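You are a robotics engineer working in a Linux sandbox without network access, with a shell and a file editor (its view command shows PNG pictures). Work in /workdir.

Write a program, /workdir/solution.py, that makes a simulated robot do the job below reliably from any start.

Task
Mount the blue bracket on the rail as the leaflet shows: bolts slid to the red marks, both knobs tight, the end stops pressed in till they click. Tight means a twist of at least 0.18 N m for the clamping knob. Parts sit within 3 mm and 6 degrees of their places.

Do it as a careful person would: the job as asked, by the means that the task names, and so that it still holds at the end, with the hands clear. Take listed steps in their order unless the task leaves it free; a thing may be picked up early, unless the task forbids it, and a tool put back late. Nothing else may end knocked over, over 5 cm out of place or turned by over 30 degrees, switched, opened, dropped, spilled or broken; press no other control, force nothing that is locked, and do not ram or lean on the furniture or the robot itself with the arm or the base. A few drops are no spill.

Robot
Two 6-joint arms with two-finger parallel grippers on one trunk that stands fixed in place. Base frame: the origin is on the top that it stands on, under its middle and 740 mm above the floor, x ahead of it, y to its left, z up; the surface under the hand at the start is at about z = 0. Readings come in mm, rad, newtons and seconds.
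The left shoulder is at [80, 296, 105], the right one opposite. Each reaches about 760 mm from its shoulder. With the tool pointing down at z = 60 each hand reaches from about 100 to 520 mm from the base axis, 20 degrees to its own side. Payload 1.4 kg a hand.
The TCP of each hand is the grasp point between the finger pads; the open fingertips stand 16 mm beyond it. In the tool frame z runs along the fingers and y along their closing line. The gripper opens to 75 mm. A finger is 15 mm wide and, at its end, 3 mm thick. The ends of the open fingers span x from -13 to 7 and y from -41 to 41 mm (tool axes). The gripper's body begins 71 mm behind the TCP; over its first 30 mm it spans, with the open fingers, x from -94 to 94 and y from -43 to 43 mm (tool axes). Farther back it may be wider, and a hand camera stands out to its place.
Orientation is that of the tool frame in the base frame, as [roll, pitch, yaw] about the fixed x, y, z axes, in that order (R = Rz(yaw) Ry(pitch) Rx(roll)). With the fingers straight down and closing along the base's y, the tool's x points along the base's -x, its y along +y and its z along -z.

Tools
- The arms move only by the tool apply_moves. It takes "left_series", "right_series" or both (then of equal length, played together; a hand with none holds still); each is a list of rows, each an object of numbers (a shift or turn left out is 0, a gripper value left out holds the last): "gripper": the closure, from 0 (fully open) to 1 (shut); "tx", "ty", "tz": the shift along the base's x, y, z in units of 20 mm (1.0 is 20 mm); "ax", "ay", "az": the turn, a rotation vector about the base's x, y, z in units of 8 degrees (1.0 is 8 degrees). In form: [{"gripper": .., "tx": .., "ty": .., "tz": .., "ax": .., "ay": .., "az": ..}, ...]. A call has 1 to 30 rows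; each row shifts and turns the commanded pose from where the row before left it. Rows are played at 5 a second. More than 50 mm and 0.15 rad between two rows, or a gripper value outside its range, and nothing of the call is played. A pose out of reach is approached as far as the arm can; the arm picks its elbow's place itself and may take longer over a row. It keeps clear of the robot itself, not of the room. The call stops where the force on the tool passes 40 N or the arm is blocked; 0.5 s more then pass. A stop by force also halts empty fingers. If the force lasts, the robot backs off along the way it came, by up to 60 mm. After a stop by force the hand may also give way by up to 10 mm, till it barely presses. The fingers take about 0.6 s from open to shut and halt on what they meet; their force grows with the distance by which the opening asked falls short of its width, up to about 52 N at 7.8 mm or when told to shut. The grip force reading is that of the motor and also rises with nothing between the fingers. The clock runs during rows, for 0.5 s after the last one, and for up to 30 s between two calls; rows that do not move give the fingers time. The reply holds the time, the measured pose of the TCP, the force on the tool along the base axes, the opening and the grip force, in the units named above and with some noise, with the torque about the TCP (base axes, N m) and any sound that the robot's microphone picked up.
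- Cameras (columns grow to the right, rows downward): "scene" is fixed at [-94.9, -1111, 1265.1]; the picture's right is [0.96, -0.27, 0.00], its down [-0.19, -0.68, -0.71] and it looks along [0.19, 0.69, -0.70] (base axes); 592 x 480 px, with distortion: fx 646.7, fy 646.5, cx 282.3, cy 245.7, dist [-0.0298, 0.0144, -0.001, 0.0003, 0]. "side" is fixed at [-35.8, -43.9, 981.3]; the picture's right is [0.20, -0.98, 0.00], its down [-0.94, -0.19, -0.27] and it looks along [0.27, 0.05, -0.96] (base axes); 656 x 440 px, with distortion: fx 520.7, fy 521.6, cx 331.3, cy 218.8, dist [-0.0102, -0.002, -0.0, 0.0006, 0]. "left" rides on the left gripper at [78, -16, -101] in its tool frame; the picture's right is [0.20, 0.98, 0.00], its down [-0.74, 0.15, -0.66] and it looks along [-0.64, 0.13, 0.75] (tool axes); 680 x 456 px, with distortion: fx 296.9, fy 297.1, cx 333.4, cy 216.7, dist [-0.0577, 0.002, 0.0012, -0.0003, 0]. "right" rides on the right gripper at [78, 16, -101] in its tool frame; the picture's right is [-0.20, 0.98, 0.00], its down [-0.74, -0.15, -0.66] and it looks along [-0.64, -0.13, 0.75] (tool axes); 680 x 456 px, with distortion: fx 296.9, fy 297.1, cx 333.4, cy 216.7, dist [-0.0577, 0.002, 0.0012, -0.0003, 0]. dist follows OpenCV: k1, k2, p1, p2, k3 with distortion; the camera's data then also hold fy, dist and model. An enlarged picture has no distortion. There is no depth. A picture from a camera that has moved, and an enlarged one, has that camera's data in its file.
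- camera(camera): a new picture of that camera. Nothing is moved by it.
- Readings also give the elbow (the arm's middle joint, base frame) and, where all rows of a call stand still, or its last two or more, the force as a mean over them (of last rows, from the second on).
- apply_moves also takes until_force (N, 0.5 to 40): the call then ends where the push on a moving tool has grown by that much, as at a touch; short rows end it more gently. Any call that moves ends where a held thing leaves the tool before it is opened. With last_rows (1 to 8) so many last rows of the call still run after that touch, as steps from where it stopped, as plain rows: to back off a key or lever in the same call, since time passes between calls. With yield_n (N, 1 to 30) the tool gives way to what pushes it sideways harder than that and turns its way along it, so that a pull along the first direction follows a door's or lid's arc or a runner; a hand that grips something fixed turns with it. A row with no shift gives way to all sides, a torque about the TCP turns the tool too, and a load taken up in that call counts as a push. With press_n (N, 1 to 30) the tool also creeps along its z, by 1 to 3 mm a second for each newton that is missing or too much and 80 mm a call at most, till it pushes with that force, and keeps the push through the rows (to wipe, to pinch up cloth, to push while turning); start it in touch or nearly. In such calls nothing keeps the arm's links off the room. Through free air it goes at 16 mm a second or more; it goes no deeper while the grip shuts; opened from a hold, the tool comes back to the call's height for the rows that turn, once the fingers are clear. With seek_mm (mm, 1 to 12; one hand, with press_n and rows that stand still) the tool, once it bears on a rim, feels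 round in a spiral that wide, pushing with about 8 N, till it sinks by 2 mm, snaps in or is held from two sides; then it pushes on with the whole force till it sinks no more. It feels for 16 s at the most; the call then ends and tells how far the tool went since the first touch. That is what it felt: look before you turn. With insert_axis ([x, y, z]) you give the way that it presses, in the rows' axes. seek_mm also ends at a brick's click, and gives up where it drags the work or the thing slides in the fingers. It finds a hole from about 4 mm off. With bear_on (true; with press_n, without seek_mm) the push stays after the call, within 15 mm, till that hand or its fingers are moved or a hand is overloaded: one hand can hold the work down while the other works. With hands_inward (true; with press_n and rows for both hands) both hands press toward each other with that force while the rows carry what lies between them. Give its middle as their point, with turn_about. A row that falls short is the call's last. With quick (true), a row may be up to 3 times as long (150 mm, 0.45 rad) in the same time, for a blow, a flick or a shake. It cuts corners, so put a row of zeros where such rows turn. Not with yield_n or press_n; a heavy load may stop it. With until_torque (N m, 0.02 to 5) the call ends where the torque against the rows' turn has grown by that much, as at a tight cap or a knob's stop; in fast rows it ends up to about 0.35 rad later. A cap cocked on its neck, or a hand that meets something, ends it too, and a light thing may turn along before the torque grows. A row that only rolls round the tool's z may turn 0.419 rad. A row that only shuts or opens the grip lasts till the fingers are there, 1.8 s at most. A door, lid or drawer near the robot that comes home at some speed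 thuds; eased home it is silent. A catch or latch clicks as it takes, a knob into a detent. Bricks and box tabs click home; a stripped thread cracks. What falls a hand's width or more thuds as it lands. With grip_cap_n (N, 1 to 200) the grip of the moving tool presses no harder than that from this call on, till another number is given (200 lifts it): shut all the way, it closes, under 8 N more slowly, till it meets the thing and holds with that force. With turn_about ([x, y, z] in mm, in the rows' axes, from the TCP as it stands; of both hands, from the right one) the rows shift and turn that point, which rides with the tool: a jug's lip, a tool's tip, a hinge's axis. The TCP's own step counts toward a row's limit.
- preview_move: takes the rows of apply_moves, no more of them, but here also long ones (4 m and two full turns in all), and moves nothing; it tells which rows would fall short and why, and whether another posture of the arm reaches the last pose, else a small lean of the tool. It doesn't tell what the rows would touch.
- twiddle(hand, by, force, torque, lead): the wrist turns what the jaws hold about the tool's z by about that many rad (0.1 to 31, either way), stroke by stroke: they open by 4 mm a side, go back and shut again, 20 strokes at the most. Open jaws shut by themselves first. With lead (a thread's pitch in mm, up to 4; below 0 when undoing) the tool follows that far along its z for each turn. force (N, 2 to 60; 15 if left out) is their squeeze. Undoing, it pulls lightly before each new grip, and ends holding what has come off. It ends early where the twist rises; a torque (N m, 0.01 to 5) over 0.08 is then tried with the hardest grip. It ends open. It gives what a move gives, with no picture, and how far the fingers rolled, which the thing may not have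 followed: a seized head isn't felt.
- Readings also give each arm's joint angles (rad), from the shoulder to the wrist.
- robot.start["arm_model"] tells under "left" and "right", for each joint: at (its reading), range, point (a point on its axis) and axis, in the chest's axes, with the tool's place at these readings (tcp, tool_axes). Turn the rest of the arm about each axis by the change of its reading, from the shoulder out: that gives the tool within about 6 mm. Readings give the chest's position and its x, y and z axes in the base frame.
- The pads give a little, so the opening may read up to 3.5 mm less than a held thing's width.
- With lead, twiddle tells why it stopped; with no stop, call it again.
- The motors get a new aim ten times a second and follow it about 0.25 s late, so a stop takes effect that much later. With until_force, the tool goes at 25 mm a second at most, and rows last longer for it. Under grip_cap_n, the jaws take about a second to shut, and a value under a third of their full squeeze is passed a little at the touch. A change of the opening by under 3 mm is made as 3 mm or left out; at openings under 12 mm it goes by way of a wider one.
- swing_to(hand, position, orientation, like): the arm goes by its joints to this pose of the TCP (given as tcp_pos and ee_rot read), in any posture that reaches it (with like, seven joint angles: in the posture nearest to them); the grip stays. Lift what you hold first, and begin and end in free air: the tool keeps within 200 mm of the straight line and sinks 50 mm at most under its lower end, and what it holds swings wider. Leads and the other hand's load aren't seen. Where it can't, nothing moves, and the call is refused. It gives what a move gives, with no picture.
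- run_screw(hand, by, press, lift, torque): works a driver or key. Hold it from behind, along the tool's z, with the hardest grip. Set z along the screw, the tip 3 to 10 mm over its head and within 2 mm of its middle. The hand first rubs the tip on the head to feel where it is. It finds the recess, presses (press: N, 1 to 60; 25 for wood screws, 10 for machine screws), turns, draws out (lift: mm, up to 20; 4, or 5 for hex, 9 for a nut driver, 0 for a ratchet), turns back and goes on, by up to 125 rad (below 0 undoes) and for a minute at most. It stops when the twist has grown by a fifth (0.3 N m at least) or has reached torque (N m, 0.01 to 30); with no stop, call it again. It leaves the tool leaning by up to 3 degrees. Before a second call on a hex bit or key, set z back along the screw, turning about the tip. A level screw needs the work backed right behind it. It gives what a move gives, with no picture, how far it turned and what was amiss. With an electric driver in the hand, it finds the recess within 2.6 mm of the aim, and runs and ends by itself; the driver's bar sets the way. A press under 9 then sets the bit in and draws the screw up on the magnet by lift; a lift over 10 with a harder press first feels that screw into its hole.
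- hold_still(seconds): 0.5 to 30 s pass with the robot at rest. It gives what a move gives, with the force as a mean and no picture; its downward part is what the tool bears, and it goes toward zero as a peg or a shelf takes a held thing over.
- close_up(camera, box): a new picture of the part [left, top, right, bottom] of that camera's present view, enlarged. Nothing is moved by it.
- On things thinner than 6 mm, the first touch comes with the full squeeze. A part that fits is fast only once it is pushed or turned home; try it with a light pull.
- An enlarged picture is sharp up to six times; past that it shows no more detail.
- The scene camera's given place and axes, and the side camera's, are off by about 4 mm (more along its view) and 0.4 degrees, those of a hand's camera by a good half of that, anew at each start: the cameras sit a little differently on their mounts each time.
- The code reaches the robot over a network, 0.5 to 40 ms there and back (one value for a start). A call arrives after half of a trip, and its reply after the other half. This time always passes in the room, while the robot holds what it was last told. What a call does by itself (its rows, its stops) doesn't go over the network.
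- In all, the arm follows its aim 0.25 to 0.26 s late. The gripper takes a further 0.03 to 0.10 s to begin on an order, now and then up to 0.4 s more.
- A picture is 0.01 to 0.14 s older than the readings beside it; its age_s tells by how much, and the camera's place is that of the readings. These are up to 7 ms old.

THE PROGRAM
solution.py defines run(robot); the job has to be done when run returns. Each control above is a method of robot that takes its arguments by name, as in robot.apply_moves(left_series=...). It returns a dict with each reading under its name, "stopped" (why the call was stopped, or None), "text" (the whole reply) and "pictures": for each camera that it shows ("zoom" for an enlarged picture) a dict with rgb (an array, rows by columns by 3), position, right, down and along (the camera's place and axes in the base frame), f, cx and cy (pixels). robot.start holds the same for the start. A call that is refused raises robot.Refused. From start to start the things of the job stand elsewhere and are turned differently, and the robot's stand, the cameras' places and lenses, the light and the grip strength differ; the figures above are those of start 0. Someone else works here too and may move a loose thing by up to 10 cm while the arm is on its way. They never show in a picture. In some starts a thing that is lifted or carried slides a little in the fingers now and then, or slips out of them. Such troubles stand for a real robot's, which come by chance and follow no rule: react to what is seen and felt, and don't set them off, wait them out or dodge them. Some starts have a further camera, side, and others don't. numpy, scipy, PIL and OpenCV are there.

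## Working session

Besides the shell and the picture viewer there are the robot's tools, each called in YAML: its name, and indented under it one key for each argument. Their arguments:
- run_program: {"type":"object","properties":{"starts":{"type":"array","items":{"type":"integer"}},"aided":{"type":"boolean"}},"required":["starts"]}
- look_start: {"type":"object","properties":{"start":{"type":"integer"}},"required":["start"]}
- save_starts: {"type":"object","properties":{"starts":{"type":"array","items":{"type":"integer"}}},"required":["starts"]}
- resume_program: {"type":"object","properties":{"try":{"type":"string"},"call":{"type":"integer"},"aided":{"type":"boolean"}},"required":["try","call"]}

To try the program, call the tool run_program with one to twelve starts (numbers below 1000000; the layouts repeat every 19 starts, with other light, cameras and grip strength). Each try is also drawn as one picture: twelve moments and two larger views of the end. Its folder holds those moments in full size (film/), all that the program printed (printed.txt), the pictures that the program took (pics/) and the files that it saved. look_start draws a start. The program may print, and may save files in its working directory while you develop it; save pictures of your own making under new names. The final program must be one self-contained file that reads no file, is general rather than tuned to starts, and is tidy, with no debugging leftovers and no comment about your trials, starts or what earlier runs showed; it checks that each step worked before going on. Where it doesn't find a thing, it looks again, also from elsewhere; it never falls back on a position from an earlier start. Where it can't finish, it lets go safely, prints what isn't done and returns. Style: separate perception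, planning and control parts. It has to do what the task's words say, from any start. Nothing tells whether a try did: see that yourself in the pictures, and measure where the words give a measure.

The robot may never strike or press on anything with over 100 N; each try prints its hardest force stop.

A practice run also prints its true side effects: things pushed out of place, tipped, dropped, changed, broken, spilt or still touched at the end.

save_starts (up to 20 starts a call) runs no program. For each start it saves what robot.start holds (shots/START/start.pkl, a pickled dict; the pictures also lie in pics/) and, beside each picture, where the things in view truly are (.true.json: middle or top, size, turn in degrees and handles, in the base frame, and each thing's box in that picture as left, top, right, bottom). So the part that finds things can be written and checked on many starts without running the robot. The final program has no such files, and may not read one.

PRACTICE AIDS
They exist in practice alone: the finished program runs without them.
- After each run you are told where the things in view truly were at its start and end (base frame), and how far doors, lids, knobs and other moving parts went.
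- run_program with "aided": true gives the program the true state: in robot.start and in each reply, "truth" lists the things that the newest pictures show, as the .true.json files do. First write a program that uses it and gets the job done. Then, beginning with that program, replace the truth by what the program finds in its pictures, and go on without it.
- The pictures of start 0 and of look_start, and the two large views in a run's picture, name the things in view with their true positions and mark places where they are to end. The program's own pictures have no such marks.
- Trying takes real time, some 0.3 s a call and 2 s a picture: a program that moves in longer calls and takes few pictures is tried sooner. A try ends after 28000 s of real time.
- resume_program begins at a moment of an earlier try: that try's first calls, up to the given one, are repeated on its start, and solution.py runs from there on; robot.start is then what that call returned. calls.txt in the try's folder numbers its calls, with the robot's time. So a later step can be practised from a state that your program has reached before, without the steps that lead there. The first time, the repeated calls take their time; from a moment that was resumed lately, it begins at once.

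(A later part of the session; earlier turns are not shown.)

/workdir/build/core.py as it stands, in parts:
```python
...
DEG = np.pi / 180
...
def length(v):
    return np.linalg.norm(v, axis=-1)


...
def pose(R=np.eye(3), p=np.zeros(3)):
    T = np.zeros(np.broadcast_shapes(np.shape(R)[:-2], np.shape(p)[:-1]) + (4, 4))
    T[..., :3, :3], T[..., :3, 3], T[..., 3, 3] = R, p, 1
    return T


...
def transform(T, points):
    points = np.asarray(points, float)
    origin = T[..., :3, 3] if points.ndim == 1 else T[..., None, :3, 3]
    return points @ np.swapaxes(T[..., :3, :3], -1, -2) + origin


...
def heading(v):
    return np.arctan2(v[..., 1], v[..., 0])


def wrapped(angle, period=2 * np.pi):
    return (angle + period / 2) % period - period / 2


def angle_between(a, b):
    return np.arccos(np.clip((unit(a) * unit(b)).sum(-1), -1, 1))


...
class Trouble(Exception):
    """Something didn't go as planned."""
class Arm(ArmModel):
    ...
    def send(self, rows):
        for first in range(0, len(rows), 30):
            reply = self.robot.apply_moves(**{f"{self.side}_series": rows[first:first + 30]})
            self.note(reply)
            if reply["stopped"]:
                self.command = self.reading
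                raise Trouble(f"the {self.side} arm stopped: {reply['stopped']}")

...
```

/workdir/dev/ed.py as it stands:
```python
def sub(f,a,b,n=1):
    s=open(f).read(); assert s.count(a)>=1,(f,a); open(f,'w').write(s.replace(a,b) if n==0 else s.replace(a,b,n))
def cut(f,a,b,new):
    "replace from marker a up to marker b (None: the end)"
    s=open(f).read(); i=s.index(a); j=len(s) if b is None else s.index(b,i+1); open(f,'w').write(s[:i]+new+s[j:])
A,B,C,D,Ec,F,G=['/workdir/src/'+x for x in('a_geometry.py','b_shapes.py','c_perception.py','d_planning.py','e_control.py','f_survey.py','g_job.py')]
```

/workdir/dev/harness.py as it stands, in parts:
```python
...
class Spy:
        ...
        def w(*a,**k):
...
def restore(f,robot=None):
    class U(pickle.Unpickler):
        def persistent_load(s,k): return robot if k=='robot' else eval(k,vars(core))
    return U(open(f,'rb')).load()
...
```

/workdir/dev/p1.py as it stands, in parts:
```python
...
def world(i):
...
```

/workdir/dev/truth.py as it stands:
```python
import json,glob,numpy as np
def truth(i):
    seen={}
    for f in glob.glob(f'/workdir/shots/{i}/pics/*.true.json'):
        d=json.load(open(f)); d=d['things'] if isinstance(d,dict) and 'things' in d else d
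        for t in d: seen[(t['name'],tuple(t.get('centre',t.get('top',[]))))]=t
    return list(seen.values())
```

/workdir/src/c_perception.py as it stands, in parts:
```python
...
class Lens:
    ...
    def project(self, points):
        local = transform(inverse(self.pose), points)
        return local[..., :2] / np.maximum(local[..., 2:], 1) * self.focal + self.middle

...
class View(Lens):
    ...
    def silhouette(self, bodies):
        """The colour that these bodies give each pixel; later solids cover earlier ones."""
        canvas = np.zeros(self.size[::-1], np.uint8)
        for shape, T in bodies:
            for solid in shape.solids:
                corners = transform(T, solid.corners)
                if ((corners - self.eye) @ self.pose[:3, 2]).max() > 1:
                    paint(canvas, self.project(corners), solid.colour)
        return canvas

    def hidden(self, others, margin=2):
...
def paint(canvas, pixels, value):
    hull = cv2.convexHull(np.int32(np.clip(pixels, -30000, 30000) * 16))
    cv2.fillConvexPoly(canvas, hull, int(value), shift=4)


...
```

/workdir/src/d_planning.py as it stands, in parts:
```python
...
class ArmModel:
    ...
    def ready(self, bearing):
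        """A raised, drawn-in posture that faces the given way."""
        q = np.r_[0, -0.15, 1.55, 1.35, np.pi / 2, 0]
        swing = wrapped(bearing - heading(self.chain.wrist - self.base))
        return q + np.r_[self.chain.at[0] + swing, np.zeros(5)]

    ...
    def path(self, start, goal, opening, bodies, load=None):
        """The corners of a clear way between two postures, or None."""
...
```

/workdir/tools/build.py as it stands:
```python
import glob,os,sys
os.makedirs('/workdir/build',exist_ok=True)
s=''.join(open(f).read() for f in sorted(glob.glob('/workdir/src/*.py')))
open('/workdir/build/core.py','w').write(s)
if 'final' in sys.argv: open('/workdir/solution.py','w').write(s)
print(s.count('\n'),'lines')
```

run_program:
  starts: [0,1,2,7,8,13]

```text
start 0: the program ran to its end; ended at 102 s after 50 calls; force stops 0; side effects: none; picture: runs/016_start0/film.png
truly, at the start (base frame, mm): slotted rail middle [198.0, 47.0, 27.0], turned 179.0 degrees; angle bracket middle [297.0, -205.0, 35.0], turned -90.0 degrees; short slot bolt middle [326.0, 322.0, 28.0], turned 74.0 degrees; gold washer middle [226.0, 305.0, 23.0], turned -111.0 degrees; short slot bolt middle [286.0, 302.0, 28.0], turned -78.0 degrees; gold washer middle [201.0, 239.0, 23.0], turned -111.0 degrees; clamping knob middle [209.0, -149.0, 24.0], turned -54.0 degrees; end stop middle [237.0, -315.0, 24.0], turned -90.0 degrees; clamping knob middle [236.0, -262.0, 24.0], turned 109.0 degrees; end stop middle [297.0, -315.0, 24.0], turned -90.0 degrees; rail leaflet middle [540.0, 120.0, 133.0], turned -74.0 degrees; bracket board middle [265.0, -240.0, 10.0], turned -90.0 degrees; short bolt board middle [250.0, 285.0, 12.0], turned -111.0 degrees
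truly, at the end (base frame, mm): slotted rail middle [198.0, 47.0, 27.0], turned 179.0 degrees; angle bracket middle [297.0, -205.0, 35.0], turned -90.0 degrees; short slot bolt middle [326.0, 322.0, 28.0], turned 74.0 degrees; gold washer middle [226.0, 305.0, 23.0], turned -111.0 degrees; short slot bolt middle [286.0, 302.0, 28.0], turned -78.0 degrees; gold washer middle [201.0, 239.0, 23.0], turned -111.0 degrees; clamping knob middle [209.0, -149.0, 24.0], turned -54.0 degrees; end stop middle [237.0, -315.0, 24.0], turned -90.0 degrees; clamping knob middle [236.0, -262.0, 24.0], turned 109.0 degrees; end stop middle [297.0, -315.0, 24.0], turned -90.0 degrees; blue cloth middle [135.0, -682.0, 20.0], its own corners [[141.0, -562.0, 1.0], [179.0, -674.0, 3.0], [58.0, -740.0, 1.0], [79.0, -615.0, 1.0]], 29% lying open; short bolt board middle [250.0, 285.0, 12.0], turned -111.0 degrees; bracket board middle [265.0, -240.0, 10.0], turned -90.0 degrees

start 1: the program ran to its end; ended at 262 s after 137 calls; force stops 0; side effects: none; picture: runs/016_start1/film.png
truly, at the start (base frame, mm): slotted rail middle [213.0, -6.0, 27.0], turned -28.0 degrees; angle bracket middle [343.0, -158.0, 33.0], turned -172.0 degrees; short slot bolt middle [305.0, 405.0, 6.0], turned -90.0 degrees; gold washer middle [220.0, 299.0, 23.0], turned -98.0 degrees; short slot bolt middle [288.0, 154.0, 6.0], turned -84.0 degrees; gold washer middle [210.0, 230.0, 23.0], turned -98.0 degrees; clamping knob middle [217.0, -176.0, 24.0], turned -108.0 degrees; end stop middle [237.0, -315.0, 24.0], turned -90.0 degrees; clamping knob middle [225.0, -239.0, 24.0], turned -90.0 degrees; end stop middle [338.0, -326.0, 15.0], turned 0.0 degrees; bracket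 board middle [265.0, -240.0, 10.0], turned -90.0 degrees; short bolt board middle [248.0, 285.0, 12.0], turned -98.0 degrees; rail leaflet middle [556.0, 114.0, 133.0], turned -80.0 degrees
truly, at the end (base frame, mm): slotted rail middle [213.0, -6.0, 27.0], turned -28.0 degrees; angle bracket middle [343.0, -158.0, 33.0], turned -172.0 degrees; short slot bolt middle [305.0, 405.0, 6.0], turned -90.0 degrees; gold washer middle [220.0, 299.0, 23.0], turned -98.0 degrees; short slot bolt middle [288.0, 154.0, 6.0], turned -84.0 degrees; gold washer middle [210.0, 230.0, 23.0], turned -98.0 degrees; clamping knob middle [217.0, -176.0, 24.0], turned -108.0 degrees; end stop middle [237.0, -315.0, 24.0], turned -90.0 degrees; clamping knob middle [225.0, -239.0, 24.0], turned -90.0 degrees; end stop middle [338.0, -326.0, 15.0], turned 0.0 degrees; bracket board middle [265.0, -240.0, 10.0], turned -90.0 degrees; short bolt board middle [248.0, 285.0, 12.0], turned -98.0 degrees; rail leaflet middle [556.0, 114.0, 133.0], turned -80.0 degrees

start 2: the program ran to its end; ended at 266 s after 136 calls; force stops 0; side effects: none; picture: runs/016_start2/film.png
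truly, at the start (base frame, mm): slotted rail middle [234.0, -8.0, 27.0], turned 5.0 degrees; angle bracket middle [297.0, -205.0, 35.0], turned -90.0 degrees; short slot bolt middle [284.0, 217.0, 28.0], turned 81.0 degrees; gold washer middle [227.0, 318.0, 23.0], turned -106.0 degrees; short slot bolt middle [355.0, 305.0, 6.0], turned 163.0 degrees; gold washer middle [208.0, 250.0, 23.0], turned -106.0 degrees; clamping knob middle [142.0, -172.0, 14.0], turned -173.0 degrees; end stop middle [237.0, -315.0, 24.0], turned -90.0 degrees; clamping knob middle [207.0, -214.0, 24.0], turned -65.0 degrees; end stop middle [297.0, -315.0, 24.0], turned -90.0 degrees; short bolt board middle [253.0, 300.0, 12.0], turned -106.0 degrees; bracket board middle [265.0, -240.0, 10.0], turned -90.0 degrees; rail leaflet middle [514.0, 116.0, 133.0], turned -96.0 degrees
truly, at the end (base frame, mm): slotted rail middle [234.0, -8.0, 27.0], turned 5.0 degrees; angle bracket middle [297.0, -205.0, 35.0], turned -90.0 degrees; short slot bolt middle [284.0, 217.0, 28.0], turned 81.0 degrees; gold washer middle [227.0, 318.0, 23.0], turned -106.0 degrees; short slot bolt middle [355.0, 305.0, 6.0], turned 163.0 degrees; gold washer middle [208.0, 250.0, 23.0], turned -106.0 degrees; clamping knob middle [142.0, -172.0, 14.0], turned -173.0 degrees; end stop middle [237.0, -315.0, 24.0], turned -90.0 degrees; clamping knob middle [207.0, -214.0, 24.0], turned -65.0 degrees; end stop middle [297.0, -315.0, 24.0], turned -90.0 degrees; bracket board middle [265.0, -240.0, 10.0], turned -90.0 degrees; short bolt board middle [253.0, 300.0, 12.0], turned -106.0 degrees; rail leaflet middle [514.0, 116.0, 133.0], turned -96.0 degrees

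start 7: the program ran to its end; ended at 174 s after 95 calls; force stops 0; side effects: none; picture: runs/016_start7/film.png
truly, at the start (base frame, mm): slotted rail middle [192.0, -2.0, 27.0], turned -40.0 degrees; angle bracket middle [297.0, -205.0, 35.0], turned -90.0 degrees; short slot bolt middle [339.0, 339.0, 9.0], turned -73.0 degrees; gold washer middle [209.0, 323.0, 23.0], turned -67.0 degrees; short slot bolt middle [266.0, 323.0, 28.0], turned -173.0 degrees; gold washer middle [236.0, 258.0, 23.0], turned -67.0 degrees; clamping knob middle [225.0, -171.0, 24.0], turned -90.0 degrees; end stop middle [237.0, -315.0, 24.0], turned -90.0 degrees; clamping knob middle [238.0, -260.0, 24.0], turned -114.0 degrees; end stop middle [297.0, -315.0, 24.0], turned -90.0 degrees; bracket board middle [265.0, -240.0, 10.0], turned -90.0 degrees; short bolt board middle [241.0, 325.0, 12.0], turned -67.0 degrees; rail leaflet middle [542.0, 110.0, 133.0], turned -103.0 degrees
truly, at the end (base frame, mm): slotted rail middle [192.0, -2.0, 27.0], turned -40.0 degrees; angle bracket middle [297.0, -205.0, 35.0], turned -90.0 degrees; short slot bolt middle [339.0, 339.0, 9.0], turned -73.0 degrees; gold washer middle [209.0, 323.0, 23.0], turned -67.0 degrees; short slot bolt middle [266.0, 323.0, 28.0], turned -173.0 degrees; gold washer middle [236.0, 258.0, 23.0], turned -67.0 degrees; clamping knob middle [225.0, -171.0, 24.0], turned -90.0 degrees; end stop middle [237.0, -315.0, 24.0], turned -90.0 degrees; clamping knob middle [238.0, -260.0, 24.0], turned -114.0 degrees; end stop middle [297.0, -315.0, 24.0], turned -90.0 degrees; bracket board middle [265.0, -240.0, 10.0], turned -90.0 degrees; short bolt board middle [241.0, 325.0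, 12.0], turned -67.0 degrees; rail leaflet middle [542.0, 110.0, 133.0], turned -103.0 degrees

start 8: the program ran to its end; ended at 174 s after 91 calls; force stops 0; side effects: none; picture: runs/016_start8/film.png
truly, at the start (base frame, mm): slotted rail middle [242.0, 42.0, 27.0], turned 176.0 degrees; angle bracket middle [296.0, -122.0, 35.0], turned -91.0 degrees; short slot bolt middle [312.0, 478.0, 28.0], turned -96.0 degrees; gold washer middle [263.0, 389.0, 23.0], turned -70.0 degrees; short slot bolt middle [310.0, 433.0, 28.0], turned 7.0 degrees; gold washer middle [287.0, 323.0, 23.0], turned -70.0 degrees; clamping knob middle [154.0, -60.0, 12.0], turned 53.0 degrees; end stop middle [233.0, -231.0, 24.0], turned -91.0 degrees; clamping knob middle [223.0, -155.0, 24.0], turned -91.0 degrees; end stop middle [345.0, -232.0, 7.0], turned -6.0 degrees; short bolt board middle [295.0, 390.0, 12.0], turned -70.0 degrees; rail leaflet middle [531.0, 122.0, 133.0], turned -88.0 degrees; bracket board middle [263.0, -157.0, 10.0], turned -91.0 degrees; blue cloth middle [135.0, -582.0, 20.0], its own corners [[141.0, -462.0, 1.0], [179.0, -574.0, 3.0], [58.0, -640.0, 1.0], [79.0, -515.0, 1.0]], 29% lying open
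truly, at the end (base frame, mm): slotted rail middle [242.0, 42.0, 27.0], turned 176.0 degrees; angle bracket middle [296.0, -122.0, 35.0], turned -91.0 degrees; short slot bolt middle [312.0, 478.0, 28.0], turned -96.0 degrees; gold washer middle [263.0, 389.0, 23.0], turned -70.0 degrees; short slot bolt middle [310.0, 433.0, 28.0], turned 7.0 degrees; gold washer middle [287.0, 323.0, 23.0], turned -70.0 degrees; clamping knob middle [154.0, -60.0, 12.0], turned 53.0 degrees; end stop middle [233.0, -231.0, 24.0], turned -91.0 degrees; clamping knob middle [223.0, -155.0, 24.0], turned -91.0 degrees; end stop middle [345.0, -232.0, 7.0], turned -6.0 degrees; bracket board middle [263.0, -157.0, 10.0], turned -91.0 degrees; rail leaflet middle [531.0, 122.0, 133.0], turned -88.0 degrees; short bolt board middle [295.0, 390.0, 12.0], turned -70.0 degrees

start 13: the program ran to its end; ended at 103 s after 53 calls; force stops 0; side effects: none; picture: runs/016_start13/film.png
truly, at the start (base frame, mm): slotted rail middle [236.0, 40.0, 27.0], turned -4.0 degrees; angle bracket middle [325.0, -260.0, 35.0], turned 139.0 degrees; short slot bolt middle [326.0, 254.0, 28.0], turned 96.0 degrees; gold washer middle [238.0, 246.0, 23.0], turned -87.0 degrees; short slot bolt middle [223.0, 111.0, 6.0], turned -90.0 degrees; gold washer middle [242.0, 176.0, 23.0], turned -87.0 degrees; clamping knob middle [184.0, -192.0, 15.0], turned -90.0 degrees; end stop middle [237.0, -365.0, 24.0], turned -90.0 degrees; clamping knob middle [225.0, -289.0, 24.0], turned -90.0 degrees; end stop middle [297.0, -365.0, 24.0], turned -90.0 degrees; bracket board middle [265.0, -290.0, 10.0], turned -90.0 degrees; short bolt board middle [269.0, 238.0, 12.0],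 turned -87.0 degrees; rail leaflet middle [532.0, -20.0, 133.0], turned -99.0 degrees
truly, at the end (base frame, mm): slotted rail middle [236.0, 40.0, 27.0], turned -4.0 degrees; angle bracket middle [325.0, -260.0, 35.0], turned 139.0 degrees; short slot bolt middle [326.0, 254.0, 28.0], turned 96.0 degrees; gold washer middle [238.0, 246.0, 23.0], turned -87.0 degrees; short slot bolt middle [223.0, 111.0, 6.0], turned -90.0 degrees; gold washer middle [242.0, 176.0, 23.0], turned -87.0 degrees; clamping knob middle [184.0, -192.0, 15.0], turned -90.0 degrees; end stop middle [237.0, -365.0, 24.0], turned -90.0 degrees; clamping knob middle [225.0, -289.0, 24.0], turned -90.0 degrees; end stop middle [297.0, -365.0, 24.0], turned -90.0 degrees; short bolt board middle [269.0, 238.0, 12.0], turned -87.0 degrees; rail leaflet middle [532.0, -20.0, 133.0], turned -99.0 degrees; bracket board middle [265.0, -290.0, 10.0], turned -90.0 degrees
```

```bash
cd /workdir; cat > dev/cmp.py <<'E'
import sys; sys.path.insert(0,'/workdir/dev')
from show import *
from p1 import world
for d in sorted(glob.glob(f'/workdir/runs/{sys.argv[1]}_*')):
    st=int(d.split('start')[1]); w,_=world(st%19); L=open(d+'/dev.log').read()
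    if not os.path.exists(d+'/state.pkl'): print(st,L[-600:]); continue
    S=restore(d+'/state.pkl'); sc=S.scene; o=[]
    for t in w.loose+w.boards+[w.leaflet]:
        c=[p for p in sc.loose+sc.boards+[sc.leaflet] if p and p.kind is t.kind]
        p=min(c,key=lambda p:length(p.centre-t.centre)) if c else None
        tl=lambda x:angle_between(x.pose[:3,2],Z)/DEG
        o.append(t.kind.name[:4]+(':MISSING' if p is None or length(p.centre-t.centre)>25 else ':%.0f,%.0f'%(length((p.centre-t.centre)[:2]),(p.centre-t.centre)[2])+(' TILT %.0f/%.0f'%(tl(p),getattr(t,'tilt',0)) if abs(tl(p)-getattr(t,'tilt',0))>4 else '')))
    print(st,L.split('\n')[-2].split(']')[0],'rail %.1f'%length(sc.rail[:2,3]-w.rail[:2,3]),' '.join(o))
E
python dev/cmp.py 016
```

```text
0 ^^^^^^^^^^^^^^^^^^^^^^^^^^^^^^
  File "/workdir/build/core.py", line 1316, in view_from
    self.use(arm)
    ~~~~~~~~^^^^^
  File "/workdir/build/core.py", line 1303, in use
    self.park(self.active)
    ~~~~~~~~~^^^^^^^^^^^^^
  File "/workdir/build/core.py", line 1298, in park
    arm.travel(arm.ready(np.sign(arm.base[1]) * 70 * DEG), self.scene.obstacles(arm))
    ~~~~~~~~~~^^^^^^^^^^^^^^^^^^^^^^^^^^^^^^^^^^^^^^^^^^^^^^^^^^^^^^^^^^^^^^^^^^^^^^^
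  File "/workdir/build/core.py", line 1195, in travel
    raise Trouble(f"the {self.side} arm fell short")
core.Trouble: the right arm fell short


1 m; short by 6.0 mm and 0.122 rad)
[135 258s/272]   ! apply_moves None right hand out of reach, approached as far as the arm can: row 3 (row 3: the arm would meet the other arm; short by 3.0 mm and 0.087 rad)
[137 262s/276]     sight RAIL pic 137 sup 0.68 col 0.69 strain 0.1 score 0.95 [215.4  -5.7  27.1] tilt 0.2 0.0s
[137 262s/276] Traceback (most recent call last):
  File "solution.py", line 7, in run
    s.get_ready()
    ~~~~~~~~~~~^^
  File "/workdir/build/core.py", line 1331, in get_ready
    raise Trouble("the arms couldn't be calibrated")
core.Trouble: the arms couldn't be calibrated


13 ^^^^^^^^^^^^^^^^^^^^^^^^^^^^^^
  File "/workdir/build/core.py", line 1316, in view_from
    self.use(arm)
    ~~~~~~~~^^^^^
  File "/workdir/build/core.py", line 1303, in use
    self.park(self.active)
    ~~~~~~~~~^^^^^^^^^^^^^
  File "/workdir/build/core.py", line 1298, in park
    arm.travel(arm.ready(np.sign(arm.base[1]) * 70 * DEG), self.scene.obstacles(arm))
    ~~~~~~~~~~^^^^^^^^^^^^^^^^^^^^^^^^^^^^^^^^^^^^^^^^^^^^^^^^^^^^^^^^^^^^^^^^^^^^^^^
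  File "/workdir/build/core.py", line 1195, in travel
    raise Trouble(f"the {self.side} arm fell short")
core.Trouble: the right arm fell short


2  None right hand out of reach, approached as far as the arm can: row 11 (row 11: the arm would meet the other arm; short by 3.0 mm and 0.122 rad)
[136 266s/280]   ! apply_moves None right hand out of reach, approached as far as the arm can: row 1 (row 1: the arm would meet the other arm; short by 7.0 mm and 0.122 rad)
[136 266s/280] Traceback (most recent call last):
  File "solution.py", line 7, in run
    s.get_ready()
    ~~~~~~~~~~~^^
  File "/workdir/build/core.py", line 1331, in get_ready
    raise Trouble("the arms couldn't be calibrated")
core.Trouble: the arms couldn't be calibrated


7 ^^^^^^^^^^^^^^^^^^^^^^^^^^^^^^
  File "/workdir/build/core.py", line 1316, in view_from
    self.use(arm)
    ~~~~~~~~^^^^^
  File "/workdir/build/core.py", line 1303, in use
    self.park(self.active)
    ~~~~~~~~~^^^^^^^^^^^^^
  File "/workdir/build/core.py", line 1298, in park
    arm.travel(arm.ready(np.sign(arm.base[1]) * 70 * DEG), self.scene.obstacles(arm))
    ~~~~~~~~~~^^^^^^^^^^^^^^^^^^^^^^^^^^^^^^^^^^^^^^^^^^^^^^^^^^^^^^^^^^^^^^^^^^^^^^^
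  File "/workdir/build/core.py", line 1195, in travel
    raise Trouble(f"the {self.side} arm fell short")
core.Trouble: the right arm fell short


8 ^^^^^^^^^^^^^^^^^^^^^^^^^^^^^^
  File "/workdir/build/core.py", line 1316, in view_from
    self.use(arm)
    ~~~~~~~~^^^^^
  File "/workdir/build/core.py", line 1303, in use
    self.park(self.active)
    ~~~~~~~~~^^^^^^^^^^^^^
  File "/workdir/build/core.py", line 1298, in park
    arm.travel(arm.ready(np.sign(arm.base[1]) * 70 * DEG), self.scene.obstacles(arm))
    ~~~~~~~~~~^^^^^^^^^^^^^^^^^^^^^^^^^^^^^^^^^^^^^^^^^^^^^^^^^^^^^^^^^^^^^^^^^^^^^^^
  File "/workdir/build/core.py", line 1195, in travel
    raise Trouble(f"the {self.side} arm fell short")
core.Trouble: the right arm fell short
```

```bash
cd /workdir; grep -h '  !' runs/016*/dev.log | cut -c1-260 | sed 's/apply_moves None//; s/hand out of reach, approached as far as the arm can//' | head -30; cut -c1-150 runs/016_start0/dev.log | head -34
```

```text
[42 82s/92]   !  right : row 4 (row 4: the arm would meet the other arm; short by 6.0 mm and 0.052 rad)
[43 86s/95]   !  right : row 13 (row 13: joint 4 at its end (1 is at the shoulder); short by 4.0 mm and 0.035 rad)
[45 91s/100]   !  right : row 4 (row 4: the arm would meet the other arm; short by 13.0 mm and 0.105 rad)
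[46 92s/101]   !  right : row 3 (row 3: the arm would meet the other arm; short by 2.0 mm and 0.07 rad)
[47 93s/102]   !  right : row 3 (row 3: the arm would meet the other arm; short by 4.0 mm and 0.07 rad)
[48 94s/103]   !  right : row 1 (row 1: the arm would meet the other arm; short by 6.0 mm and 0.035 rad)
[44 80s/88]   !  right : row 4 (row 4: the arm would meet the other arm; short by 16.0 mm and 0.105 rad)
[50 93s/102]   !  right : row 7 (row 7: the arm would meet the other arm; short by 6.0 mm and 0.087 rad)
[51 94s/103]   !  right : row 1 (row 1: the arm would meet the other arm; short by 4.0 mm and 0.017 rad)
[52 95s/104]   !  right : row 3 (row 3: the arm would meet the other arm; short by 3.0 mm and 0.087 rad)
[53 96s/106]   !  right : row 3 (row 3: the arm would meet the other arm; short by 8.0 mm and 0.087 rad)
[86 164s/179]   !  right : row 3 (row 3: the arm would meet the other arm; short by 6.0 mm and 0.017 rad)
[92 177s/192]   !  right : row 7 (row 7: the arm would meet the other arm; short by 7.0 mm and 0.087 rad)
[93 178s/193]   !  right : row 1 (row 1: the arm would meet the other arm; short by 4.0 mm and 0.017 rad)
[94 179s/194]   !  right : row 3 (row 3: the arm would meet the other arm; short by 3.0 mm and 0.087 rad)
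[95 180s/195]   !  right : row 3 (row 3: the arm would meet the other arm; short by 8.0 mm and 0.087 rad)
[127 242s/257]   !  right : row 3 (row 3: the arm would meet the other arm; short by 5.0 mm and 0.017 rad)
[133 256s/270]   !  right : row 7 (row 7: the arm would meet the other arm; short by 9.0 mm and 0.122 rad)
[134 257s/271]   !  right : row 4 (row 4: the arm would meet the other arm; short by 6.0 mm and 0.122 rad)
[135 258s/272]   !  right : row 3 (row 3: the arm would meet the other arm; short by 3.0 mm and 0.087 rad)
[45 91s/102]   !  right : row 4 (row 4: the arm would meet the other arm; short by 6.0 mm and 0.087 rad)
[46 92s/103]   !  right : row 3 (row 3: the arm would meet the other arm; short by 20.0 mm and 0.052 rad)
[49 99s/111]   !  right : row 8 (row 8: the arm would meet the other arm; short by 3.0 mm and 0.07 rad)
[50 100s/112]   !  right : row 3 (row 3: the arm would meet the other arm; short by 5.0 mm and 0.087 rad)
[51 101s/113]   !  right : row 3 (row 3: the arm would meet the other arm; short by 2.0 mm and 0.07 rad)
[52 102s/115]   !  right : row 3 (row 3: the arm would meet the other arm; short by 9.0 mm and 0.07 rad)
[53 103s/116]   !  right : row 1 (row 1: the arm would meet the other arm; short by 4.0 mm and 0.017 rad)
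[47 88s/99]   !  right : row 6 (row 6: the arm would meet the other arm; short by 4.0 mm and 0.035 rad)
[48 89s/100]   !  right : row 1 (row 1: the arm would meet the other arm; short by 5.0 mm and 0.017 rad)
[49 90s/101]   !  right : row 1 (row 1: the arm would meet the other arm; short by 7.0 mm and 0.035 rad)
[1 0s/2]     fit FINGERS pic 1 sup 0.31 col 0.00 strain 5.9 score 0.28 [403.2 217.1 143.7] tilt 179.3 0.1s
[8 14s/14]     fit FINGERS pic 8 sup 0.32 col 0.00 strain 2.3 score 0.31 [ 417.7 -296.   135.6] tilt 179.0 0.1s
[16 32s/30]     locate RAIL pic 16 sup 0.68 col 0.87 strain 0.1 score 1.03 [202.   45.4  28.9] tilt 0.3 0.8s
[17 32s/32]     fit FINGERS pic 17 sup 0.43 col 0.00 strain 0.5 score 0.42 [232.7  70.4 205.6] tilt 151.3 0.1s
[19 37s/36]     sight RAIL pic 19 sup 0.68 col 0.72 strain 0.4 score 0.96 [200.3  42.1  28.8] tilt 1.2 0.1s
[20 37s/37]     fit FINGERS pic 20 sup 0.29 col 0.00 strain 0.3 score 0.29 [217.9  79.3 121.1] tilt 150.9 0.1s
[22 40s/41]     sight RAIL pic 22 sup 0.67 col 0.00 strain 0.0 score 0.67 [199.   47.4  28.1] tilt 0.1 0.1s
[22 40s/42]     locate RAIL pic 22 sup 0.09 col 0.00 strain 0.6 score 0.09 [150.8 -14.3  19.6] tilt 3.3 0.6s
[23 40s/43]     fit FINGERS pic 23 sup 0.31 col 0.00 strain 0.4 score 0.31 [162.6  80.  164.9] tilt 150.9 0.1s
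[25 44s/48]     sight RAIL pic 25 sup 0.56 col 0.76 strain 0.2 score 0.87 [198.7  49.3  27. ] tilt 0.7 0.1s
[26 44s/49]     fit FINGERS pic 26 sup 0.27 col 0.00 strain 0.2 score 0.27 [211.8  56.8 127.3] tilt 164.6 0.1s
[28 49s/54]     sight RAIL pic 28 sup 0.68 col 0.91 strain 0.1 score 1.05 [196.5  48.5  28.7] tilt 0.5 0.1s
[30 54s/60]     sight RAIL pic 30 sup 0.66 col 0.87 strain 0.1 score 1.01 [196.6  47.1  27.6] tilt 0.4 0.1s
[32 58s/64]     sight RAIL pic 32 sup 0.65 col 0.64 strain 0.1 score 0.91 [198.3  45.4  26.7] tilt 0.4 0.1s
[34 62s/69]     sight RAIL pic 34 sup 0.61 col 0.61 strain 0.0 score 0.86 [196.8  46.5  26.8] tilt 0.2 0.1s
[36 65s/73]     sight RAIL pic 36 sup 0.65 col 0.71 strain 0.1 score 0.94 [196.9  46.3  27.5] tilt 0.4 0.1s
[39 76s/84]     locate RAIL pic 39 sup 0.50 col 0.78 strain 1.0 score 0.81 [199.2  32.   14.2] tilt 3.0 0.8s
[40 76s/86]     fit FINGERS pic 40 sup 0.43 col 0.00 strain 0.8 score 0.42 [224.4 -38.5 185.6] tilt 142.2 0.1s
[42 82s/92]   ! apply_moves None right hand out of reach, approached as far as the arm can: row 4 (row 4: the arm would meet the other arm; short by 6
[43 86s/95]   ! apply_moves None right hand out of reach, approached as far as the arm can: row 13 (row 13: joint 4 at its end (1 is at the shoulder);
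[45 91s/100]   ! apply_moves None right hand out of reach, approached as far as the arm can: row 4 (row 4: the arm would meet the other arm; short by 
[46 92s/101]   ! apply_moves None right hand out of reach, approached as far as the arm can: row 3 (row 3: the arm would meet the other arm; short by 
[47 93s/102]   ! apply_moves None right hand out of reach, approached as far as the arm can: row 3 (row 3: the arm would meet the other arm; short by 
[48 94s/103]   ! apply_moves None right hand out of reach, approached as far as the arm can: row 1 (row 1: the arm would meet the other arm; short by 
[50 102s/109] Traceback (most recent call last):
  File "solution.py", line 7, in run
    s.get_ready()
    ~~~~~~~~~~~^^
  File "/workdir/build/core.py", line 1330, in get_ready
    if not any(self.calibrate_arms() for _ in range(3)):
           ~~~^^^^^^^^^^^^^^^^^^^^^^^^^^^^^^^^^^^^^^^^^
  File "/workdir/build/core.py", line 1330, in <genexpr>
    if not any(self.calibrate_arms() for _ in range(3)):
               ~~~~~~~~~~~~~~~~~~~^^
```

View /workdir/runs/016_start0/film.png

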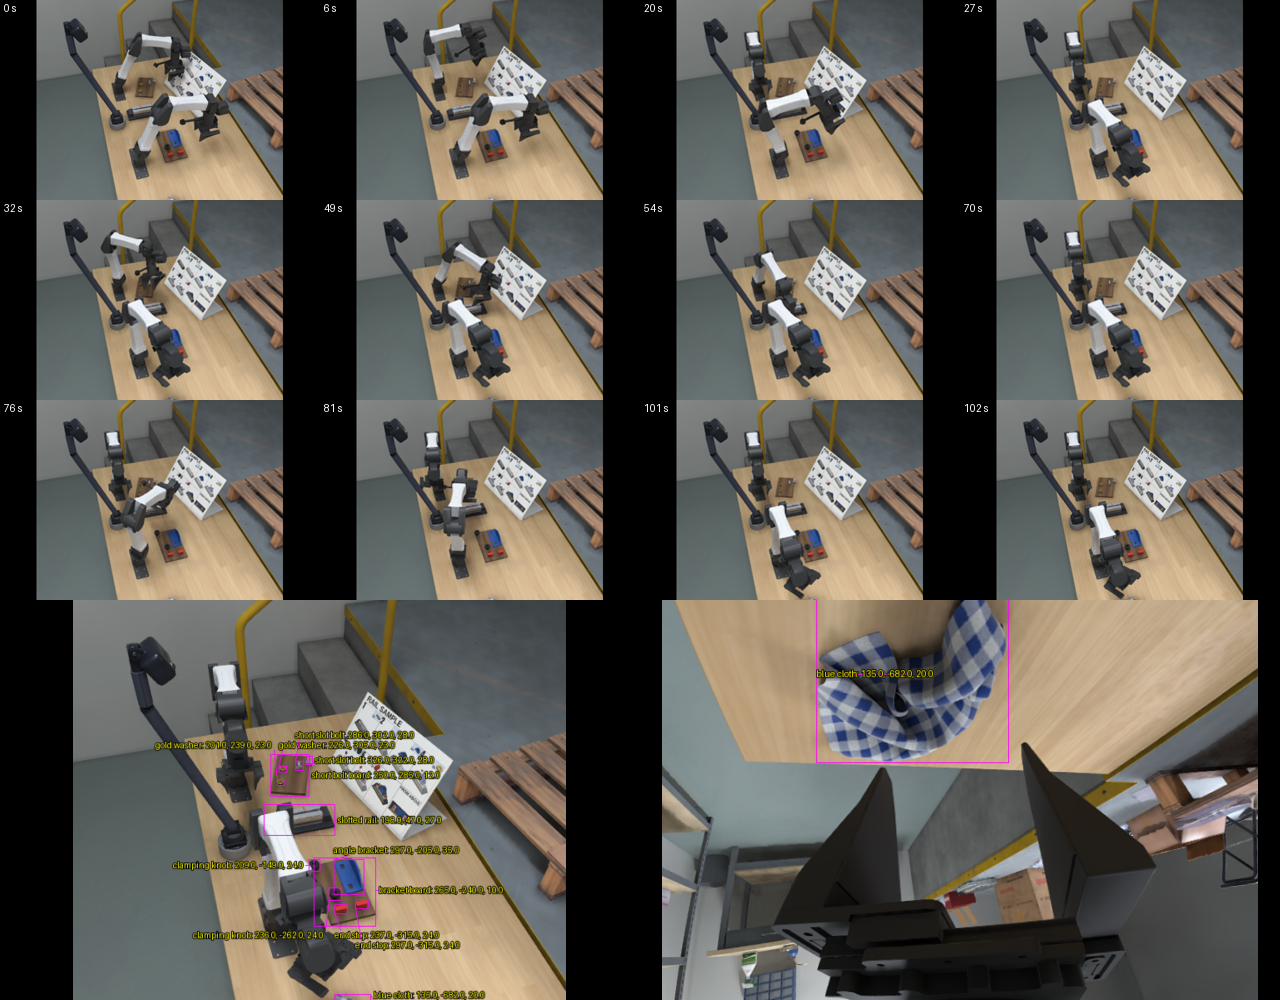

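```bash
cd /workdir; python - <<'E'
import sys; sys.path.insert(0,'dev')
from ed import *
sub(D,'swing = wrapped(bearing - heading(self.chain.wrist - self.base))','swing = wrapped(bearing - heading(self.chain.wrist - self.base)) * self.chain.axes[0, 2]')
sub(Ec,'''            if reply["stopped"]:
                self.command = self.reading
                raise Trouble(f"the {self.side} arm stopped: {reply['stopped']}")''','''            if reply["stopped"] or "out of reach" in reply["text"]:
                self.command = self.reading
                raise Trouble(f"the {self.side} arm stopped: {reply['stopped'] or 'out of reach'}")''')
sub(C,'''                corners = transform(T, solid.corners)
                if ((corners - self.eye) @ self.pose[:3, 2]).max() > 1:
                    paint(canvas, self.project(corners), solid.colour)
        return canvas
''','''                corners = self.ahead(transform(T, solid.edges))
                if len(corners):
                    paint(canvas, self.project(corners), solid.colour)
        return canvas

    def ahead(self, edges):
        """The ends of the parts of these edges that lie before the camera."""
        depth = (edges - self.eye) @ self.pose[:3, 2] - 20
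        cut = depth.prod(1) < 0
        share = depth[cut, :1] / (depth[cut, :1] - depth[cut, 1:])
        return np.vstack([edges[depth >= 0], edges[cut, 0] + share * (edges[cut, 1] - edges[cut, 0])])
''')
sub(C,'np.clip(pixels, -30000, 30000)','np.clip(pixels, -100000, 100000)')
E
python tools/build.py
```

```text
1458 lines
```

run_program:
  starts: [0,2,8,13]

```text
start 0: the program ran to its end; ended at 199 s after 107 calls; force stops 0; side effects: none; picture: runs/017_start0/film.png
truly, at the start (base frame, mm): slotted rail middle [198.0, 47.0, 27.0], turned 179.0 degrees; angle bracket middle [297.0, -205.0, 35.0], turned -90.0 degrees; short slot bolt middle [326.0, 322.0, 28.0], turned 74.0 degrees; gold washer middle [226.0, 305.0, 23.0], turned -111.0 degrees; short slot bolt middle [286.0, 302.0, 28.0], turned -78.0 degrees; gold washer middle [201.0, 239.0, 23.0], turned -111.0 degrees; clamping knob middle [209.0, -149.0, 24.0], turned -54.0 degrees; end stop middle [237.0, -315.0, 24.0], turned -90.0 degrees; clamping knob middle [236.0, -262.0, 24.0], turned 109.0 degrees; end stop middle [297.0, -315.0, 24.0], turned -90.0 degrees; rail leaflet middle [540.0, 120.0, 133.0], turned -74.0 degrees; bracket board middle [265.0, -240.0, 10.0], turned -90.0 degrees; short bolt board middle [250.0, 285.0, 12.0], turned -111.0 degrees
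truly, at the end (base frame, mm): slotted rail middle [198.0, 47.0, 27.0], turned 179.0 degrees; angle bracket middle [297.0, -205.0, 35.0], turned -90.0 degrees; short slot bolt middle [326.0, 322.0, 28.0], turned 74.0 degrees; gold washer middle [226.0, 305.0, 23.0], turned -111.0 degrees; short slot bolt middle [286.0, 302.0, 28.0], turned -78.0 degrees; gold washer middle [201.0, 239.0, 23.0], turned -111.0 degrees; clamping knob middle [209.0, -149.0, 24.0], turned -54.0 degrees; end stop middle [237.0, -315.0, 24.0], turned -90.0 degrees; clamping knob middle [236.0, -262.0, 24.0], turned 109.0 degrees; end stop middle [297.0, -315.0, 24.0], turned -90.0 degrees; short bolt board middle [250.0, 285.0, 12.0], turned -111.0 degrees; blue cloth middle [135.0, -682.0, 20.0], its own corners [[141.0, -562.0, 1.0], [179.0, -674.0, 3.0], [58.0, -740.0, 1.0], [79.0, -615.0, 1.0]], 29% lying open; rail leaflet middle [540.0, 120.0, 133.0], turned -74.0 degrees; bracket board middle [265.0, -240.0, 10.0], turned -90.0 degrees

start 2: the program ran to its end; ended at 199 s after 107 calls; force stops 0; side effects: none; picture: runs/017_start2/film.png
truly, at the start (base frame, mm): slotted rail middle [234.0, -8.0, 27.0], turned 5.0 degrees; angle bracket middle [297.0, -205.0, 35.0], turned -90.0 degrees; short slot bolt middle [284.0, 217.0, 28.0], turned 81.0 degrees; gold washer middle [227.0, 318.0, 23.0], turned -106.0 degrees; short slot bolt middle [355.0, 305.0, 6.0], turned 163.0 degrees; gold washer middle [208.0, 250.0, 23.0], turned -106.0 degrees; clamping knob middle [142.0, -172.0, 14.0], turned -173.0 degrees; end stop middle [237.0, -315.0, 24.0], turned -90.0 degrees; clamping knob middle [207.0, -214.0, 24.0], turned -65.0 degrees; end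 stop middle [297.0, -315.0, 24.0], turned -90.0 degrees; short bolt board middle [253.0, 300.0, 12.0], turned -106.0 degrees; bracket board middle [265.0, -240.0, 10.0], turned -90.0 degrees; rail leaflet middle [514.0, 116.0, 133.0], turned -96.0 degrees
truly, at the end (base frame, mm): slotted rail middle [234.0, -8.0, 27.0], turned 5.0 degrees; angle bracket middle [297.0, -205.0, 35.0], turned -90.0 degrees; short slot bolt middle [284.0, 217.0, 28.0], turned 81.0 degrees; gold washer middle [227.0, 318.0, 23.0], turned -106.0 degrees; short slot bolt middle [355.0, 305.0, 6.0], turned 163.0 degrees; gold washer middle [208.0, 250.0, 23.0], turned -106.0 degrees; clamping knob middle [142.0, -172.0, 14.0], turned -173.0 degrees; end stop middle [237.0, -315.0, 24.0], turned -90.0 degrees; clamping knob middle [207.0, -214.0, 24.0], turned -65.0 degrees; end stop middle [297.0, -315.0, 24.0], turned -90.0 degrees; short bolt board middle [253.0, 300.0, 12.0], turned -106.0 degrees; blue cloth middle [135.0, -682.0, 20.0], its own corners [[141.0, -562.0, 1.0], [179.0, -674.0, 3.0], [58.0, -740.0, 1.0], [79.0, -615.0, 1.0]], 29% lying open; bracket board middle [265.0, -240.0, 10.0], turned -90.0 degrees; rail leaflet middle [514.0, 116.0, 133.0], turned -96.0 degrees

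start 8: the program ran to its end; ended at 207 s after 105 calls; force stops 0; side effects: none; picture: runs/017_start8/film.png
truly, at the start (base frame, mm): slotted rail middle [242.0, 42.0, 27.0], turned 176.0 degrees; angle bracket middle [296.0, -122.0, 35.0], turned -91.0 degrees; short slot bolt middle [312.0, 478.0, 28.0], turned -96.0 degrees; gold washer middle [263.0, 389.0, 23.0], turned -70.0 degrees; short slot bolt middle [310.0, 433.0, 28.0], turned 7.0 degrees; gold washer middle [287.0, 323.0, 23.0], turned -70.0 degrees; clamping knob middle [154.0, -60.0, 12.0], turned 53.0 degrees; end stop middle [233.0, -231.0, 24.0], turned -91.0 degrees; clamping knob middle [223.0, -155.0, 24.0], turned -91.0 degrees; end stop middle [345.0, -232.0, 7.0], turned -6.0 degrees; short bolt board middle [295.0, 390.0, 12.0], turned -70.0 degrees; rail leaflet middle [531.0, 122.0, 133.0], turned -88.0 degrees; bracket board middle [263.0, -157.0, 10.0], turned -91.0 degrees; blue cloth middle [135.0, -582.0, 20.0], its own corners [[141.0, -462.0, 1.0], [179.0, -574.0, 3.0], [58.0, -640.0, 1.0], [79.0, -515.0, 1.0]], 29% lying open
truly, at the end (base frame, mm): slotted rail middle [242.0, 42.0, 27.0], turned 176.0 degrees; angle bracket middle [296.0, -122.0, 35.0], turned -91.0 degrees; short slot bolt middle [312.0, 478.0, 28.0], turned -96.0 degrees; gold washer middle [263.0, 389.0, 23.0], turned -70.0 degrees; short slot bolt middle [310.0, 433.0, 28.0], turned 7.0 degrees; gold washer middle [287.0, 323.0, 23.0], turned -70.0 degrees; clamping knob middle [154.0, -60.0, 12.0], turned 53.0 degrees; end stop middle [233.0, -231.0, 24.0], turned -91.0 degrees; clamping knob middle [223.0, -155.0, 24.0], turned -91.0 degrees; end stop middle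 [345.0, -232.0, 7.0], turned -6.0 degrees; short bolt board middle [295.0, 390.0, 12.0], turned -70.0 degrees; blue cloth middle [135.0, -582.0, 20.0], its own corners [[141.0, -462.0, 1.0], [179.0, -574.0, 3.0], [58.0, -640.0, 1.0], [79.0, -515.0, 1.0]], 29% lying open; rail leaflet middle [531.0, 122.0, 133.0], turned -88.0 degrees

start 13: the program ran to its end; ended at 203 s after 108 calls; force stops 0; side effects: none; picture: runs/017_start13/film.png
truly, at the start (base frame, mm): slotted rail middle [236.0, 40.0, 27.0], turned -4.0 degrees; angle bracket middle [325.0, -260.0, 35.0], turned 139.0 degrees; short slot bolt middle [326.0, 254.0, 28.0], turned 96.0 degrees; gold washer middle [238.0, 246.0, 23.0], turned -87.0 degrees; short slot bolt middle [223.0, 111.0, 6.0], turned -90.0 degrees; gold washer middle [242.0, 176.0, 23.0], turned -87.0 degrees; clamping knob middle [184.0, -192.0, 15.0], turned -90.0 degrees; end stop middle [237.0, -365.0, 24.0], turned -90.0 degrees; clamping knob middle [225.0, -289.0, 24.0], turned -90.0 degrees; end stop middle [297.0, -365.0, 24.0], turned -90.0 degrees; bracket board middle [265.0, -290.0, 10.0], turned -90.0 degrees; short bolt board middle [269.0, 238.0, 12.0], turned -87.0 degrees; rail leaflet middle [532.0, -20.0, 133.0], turned -99.0 degrees
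truly, at the end (base frame, mm): slotted rail middle [236.0, 40.0, 27.0], turned -4.0 degrees; angle bracket middle [325.0, -260.0, 35.0], turned 139.0 degrees; short slot bolt middle [326.0, 254.0, 28.0], turned 96.0 degrees; gold washer middle [238.0, 246.0, 23.0], turned -87.0 degrees; short slot bolt middle [223.0, 111.0, 6.0], turned -90.0 degrees; gold washer middle [242.0, 176.0, 23.0], turned -87.0 degrees; clamping knob middle [184.0, -192.0, 15.0], turned -90.0 degrees; end stop middle [237.0, -365.0, 24.0], turned -90.0 degrees; clamping knob middle [225.0, -289.0, 24.0], turned -90.0 degrees; end stop middle [297.0, -365.0, 24.0], turned -90.0 degrees; short bolt board middle [269.0, 238.0, 12.0], turned -87.0 degrees; blue cloth middle [135.0, -732.0, 20.0], its own corners [[141.0, -612.0, 1.0], [179.0, -724.0, 3.0], [58.0, -790.0, 1.0], [79.0, -665.0, 1.0]], 29% lying open; bracket board middle [265.0, -290.0, 10.0], turned -90.0 degrees
```

```bash
cd /workdir; python dev/cmp.py 017; grep -h '  !' runs/017*/dev.log | cut -c1-260 | head
```

```text
0 [107 199s/192 rail 1.0 brac:3,1 bolt:0,-1 wash:1,0 TILT 5/0 bolt:3,-6 wash:0,0 knob:3,1 end :4,1 knob:3,-1 end :5,0 brac:3,1 bolt:1,-1 leaf:5,2
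13 [108 203s/195 rail 0.4 brac:3,1 bolt:16,-13 TILT 88/0 wash:1,0 TILT 6/0 bolt:2,-0 wash:1,3 TILT 6/0 knob:1,0 end :3,-0 knob:3,-0 end :3,-0 brac:2,-0 bolt:2,-1 leaf:5,3
2 [107 199s/194 rail 1.1 brac:2,-0 bolt:1,-0 wash:0,4 TILT 6/0 bolt:2,-0 wash:7,-7 TILT 4/0 knob:7,4 end :4,-0 knob:3,-2 end :4,0 bolt:1,-2 brac:4,-1 leaf:2,3
8 [105 207s/197 rail 0.5 brac:3,1 bolt:4,-0 wash:1,1 bolt:3,-0 wash:1,1 knob:4,11 end :4,-0 knob:4,-1 end :4,-0 bolt:2,0 brac:3,0 leaf:5,3
```

```bash
cd /workdir; for s in 0 2 8 13; do echo start $s; grep -E 'locate (BOLT|KNOB|STOP|WASH|BRACK)' runs/017_start$s/dev.log | awk '{printf "%s#%s:%s/%s ", substr($4,1,2),$6,$8,$10} END{print ""}'; done; python dev/show.py 017_start13 tmp/a.png BOLT KNOB WASHER
```

```text
start 0
BO#65:0.00/0.00 BR#66:0.69/0.95 KN#67:0.38/0.71 KN#68:0.37/0.57 BO#71:0.18/0.24 KN#72:0.44/0.52 BO#75:0.17/0.36 KN#76:0.38/0.75 KN#77:0.45/0.42 ST#78:0.65/0.94 ST#79:0.68/0.95 KN#84:0.45/0.74 BO#96:0.44/0.78 BO#97:0.54/0.82 WA#98:0.51/0.71 WA#99:0.65/0.78 
start 2
BO#65:0.00/0.00 BR#66:0.70/0.95 KN#67:0.14/0.54 BO#70:0.14/0.41 KN#71:0.20/0.59 KN#72:0.42/0.64 KN#75:0.48/0.74 ST#76:0.70/0.97 ST#77:0.73/0.98 BO#82:0.07/0.67 BO#89:0.47/0.77 WA#90:0.39/0.82 BO#96:0.41/0.63 WA#97:0.62/0.78 BO#102:0.20/0.67 BO#107:0.43/0.60 
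start 8
BO#66:0.00/0.00 BO#67:0.17/0.43 BR#68:0.70/0.95 KN#69:0.47/0.70 KN#70:0.49/0.60 ST#73:0.66/0.85 ST#74:0.67/0.98 BO#85:0.11/0.41 BO#86:0.06/0.32 BO#94:0.53/0.81 WA#95:0.52/0.81 WA#96:0.54/0.80 BO#105:0.48/0.83 
start 13
BO#66:0.12/0.25 BO#67:0.10/0.31 BR#68:0.34/0.44 KN#69:0.00/0.00 KN#70:0.29/0.69 BO#73:0.00/0.00 BR#74:0.59/0.93 KN#77:0.14/0.69 KN#78:0.39/0.80 ST#79:0.70/0.95 ST#80:0.69/0.96 BO#85:0.45/0.55 KN#86:0.38/0.76 WA#94:0.46/0.78 WA#95:0.50/0.80 BO#98:0.45/0.88 
[66, 67, 69, 70, 73, 77, 78, 85, 86, 94, 95, 98]
```

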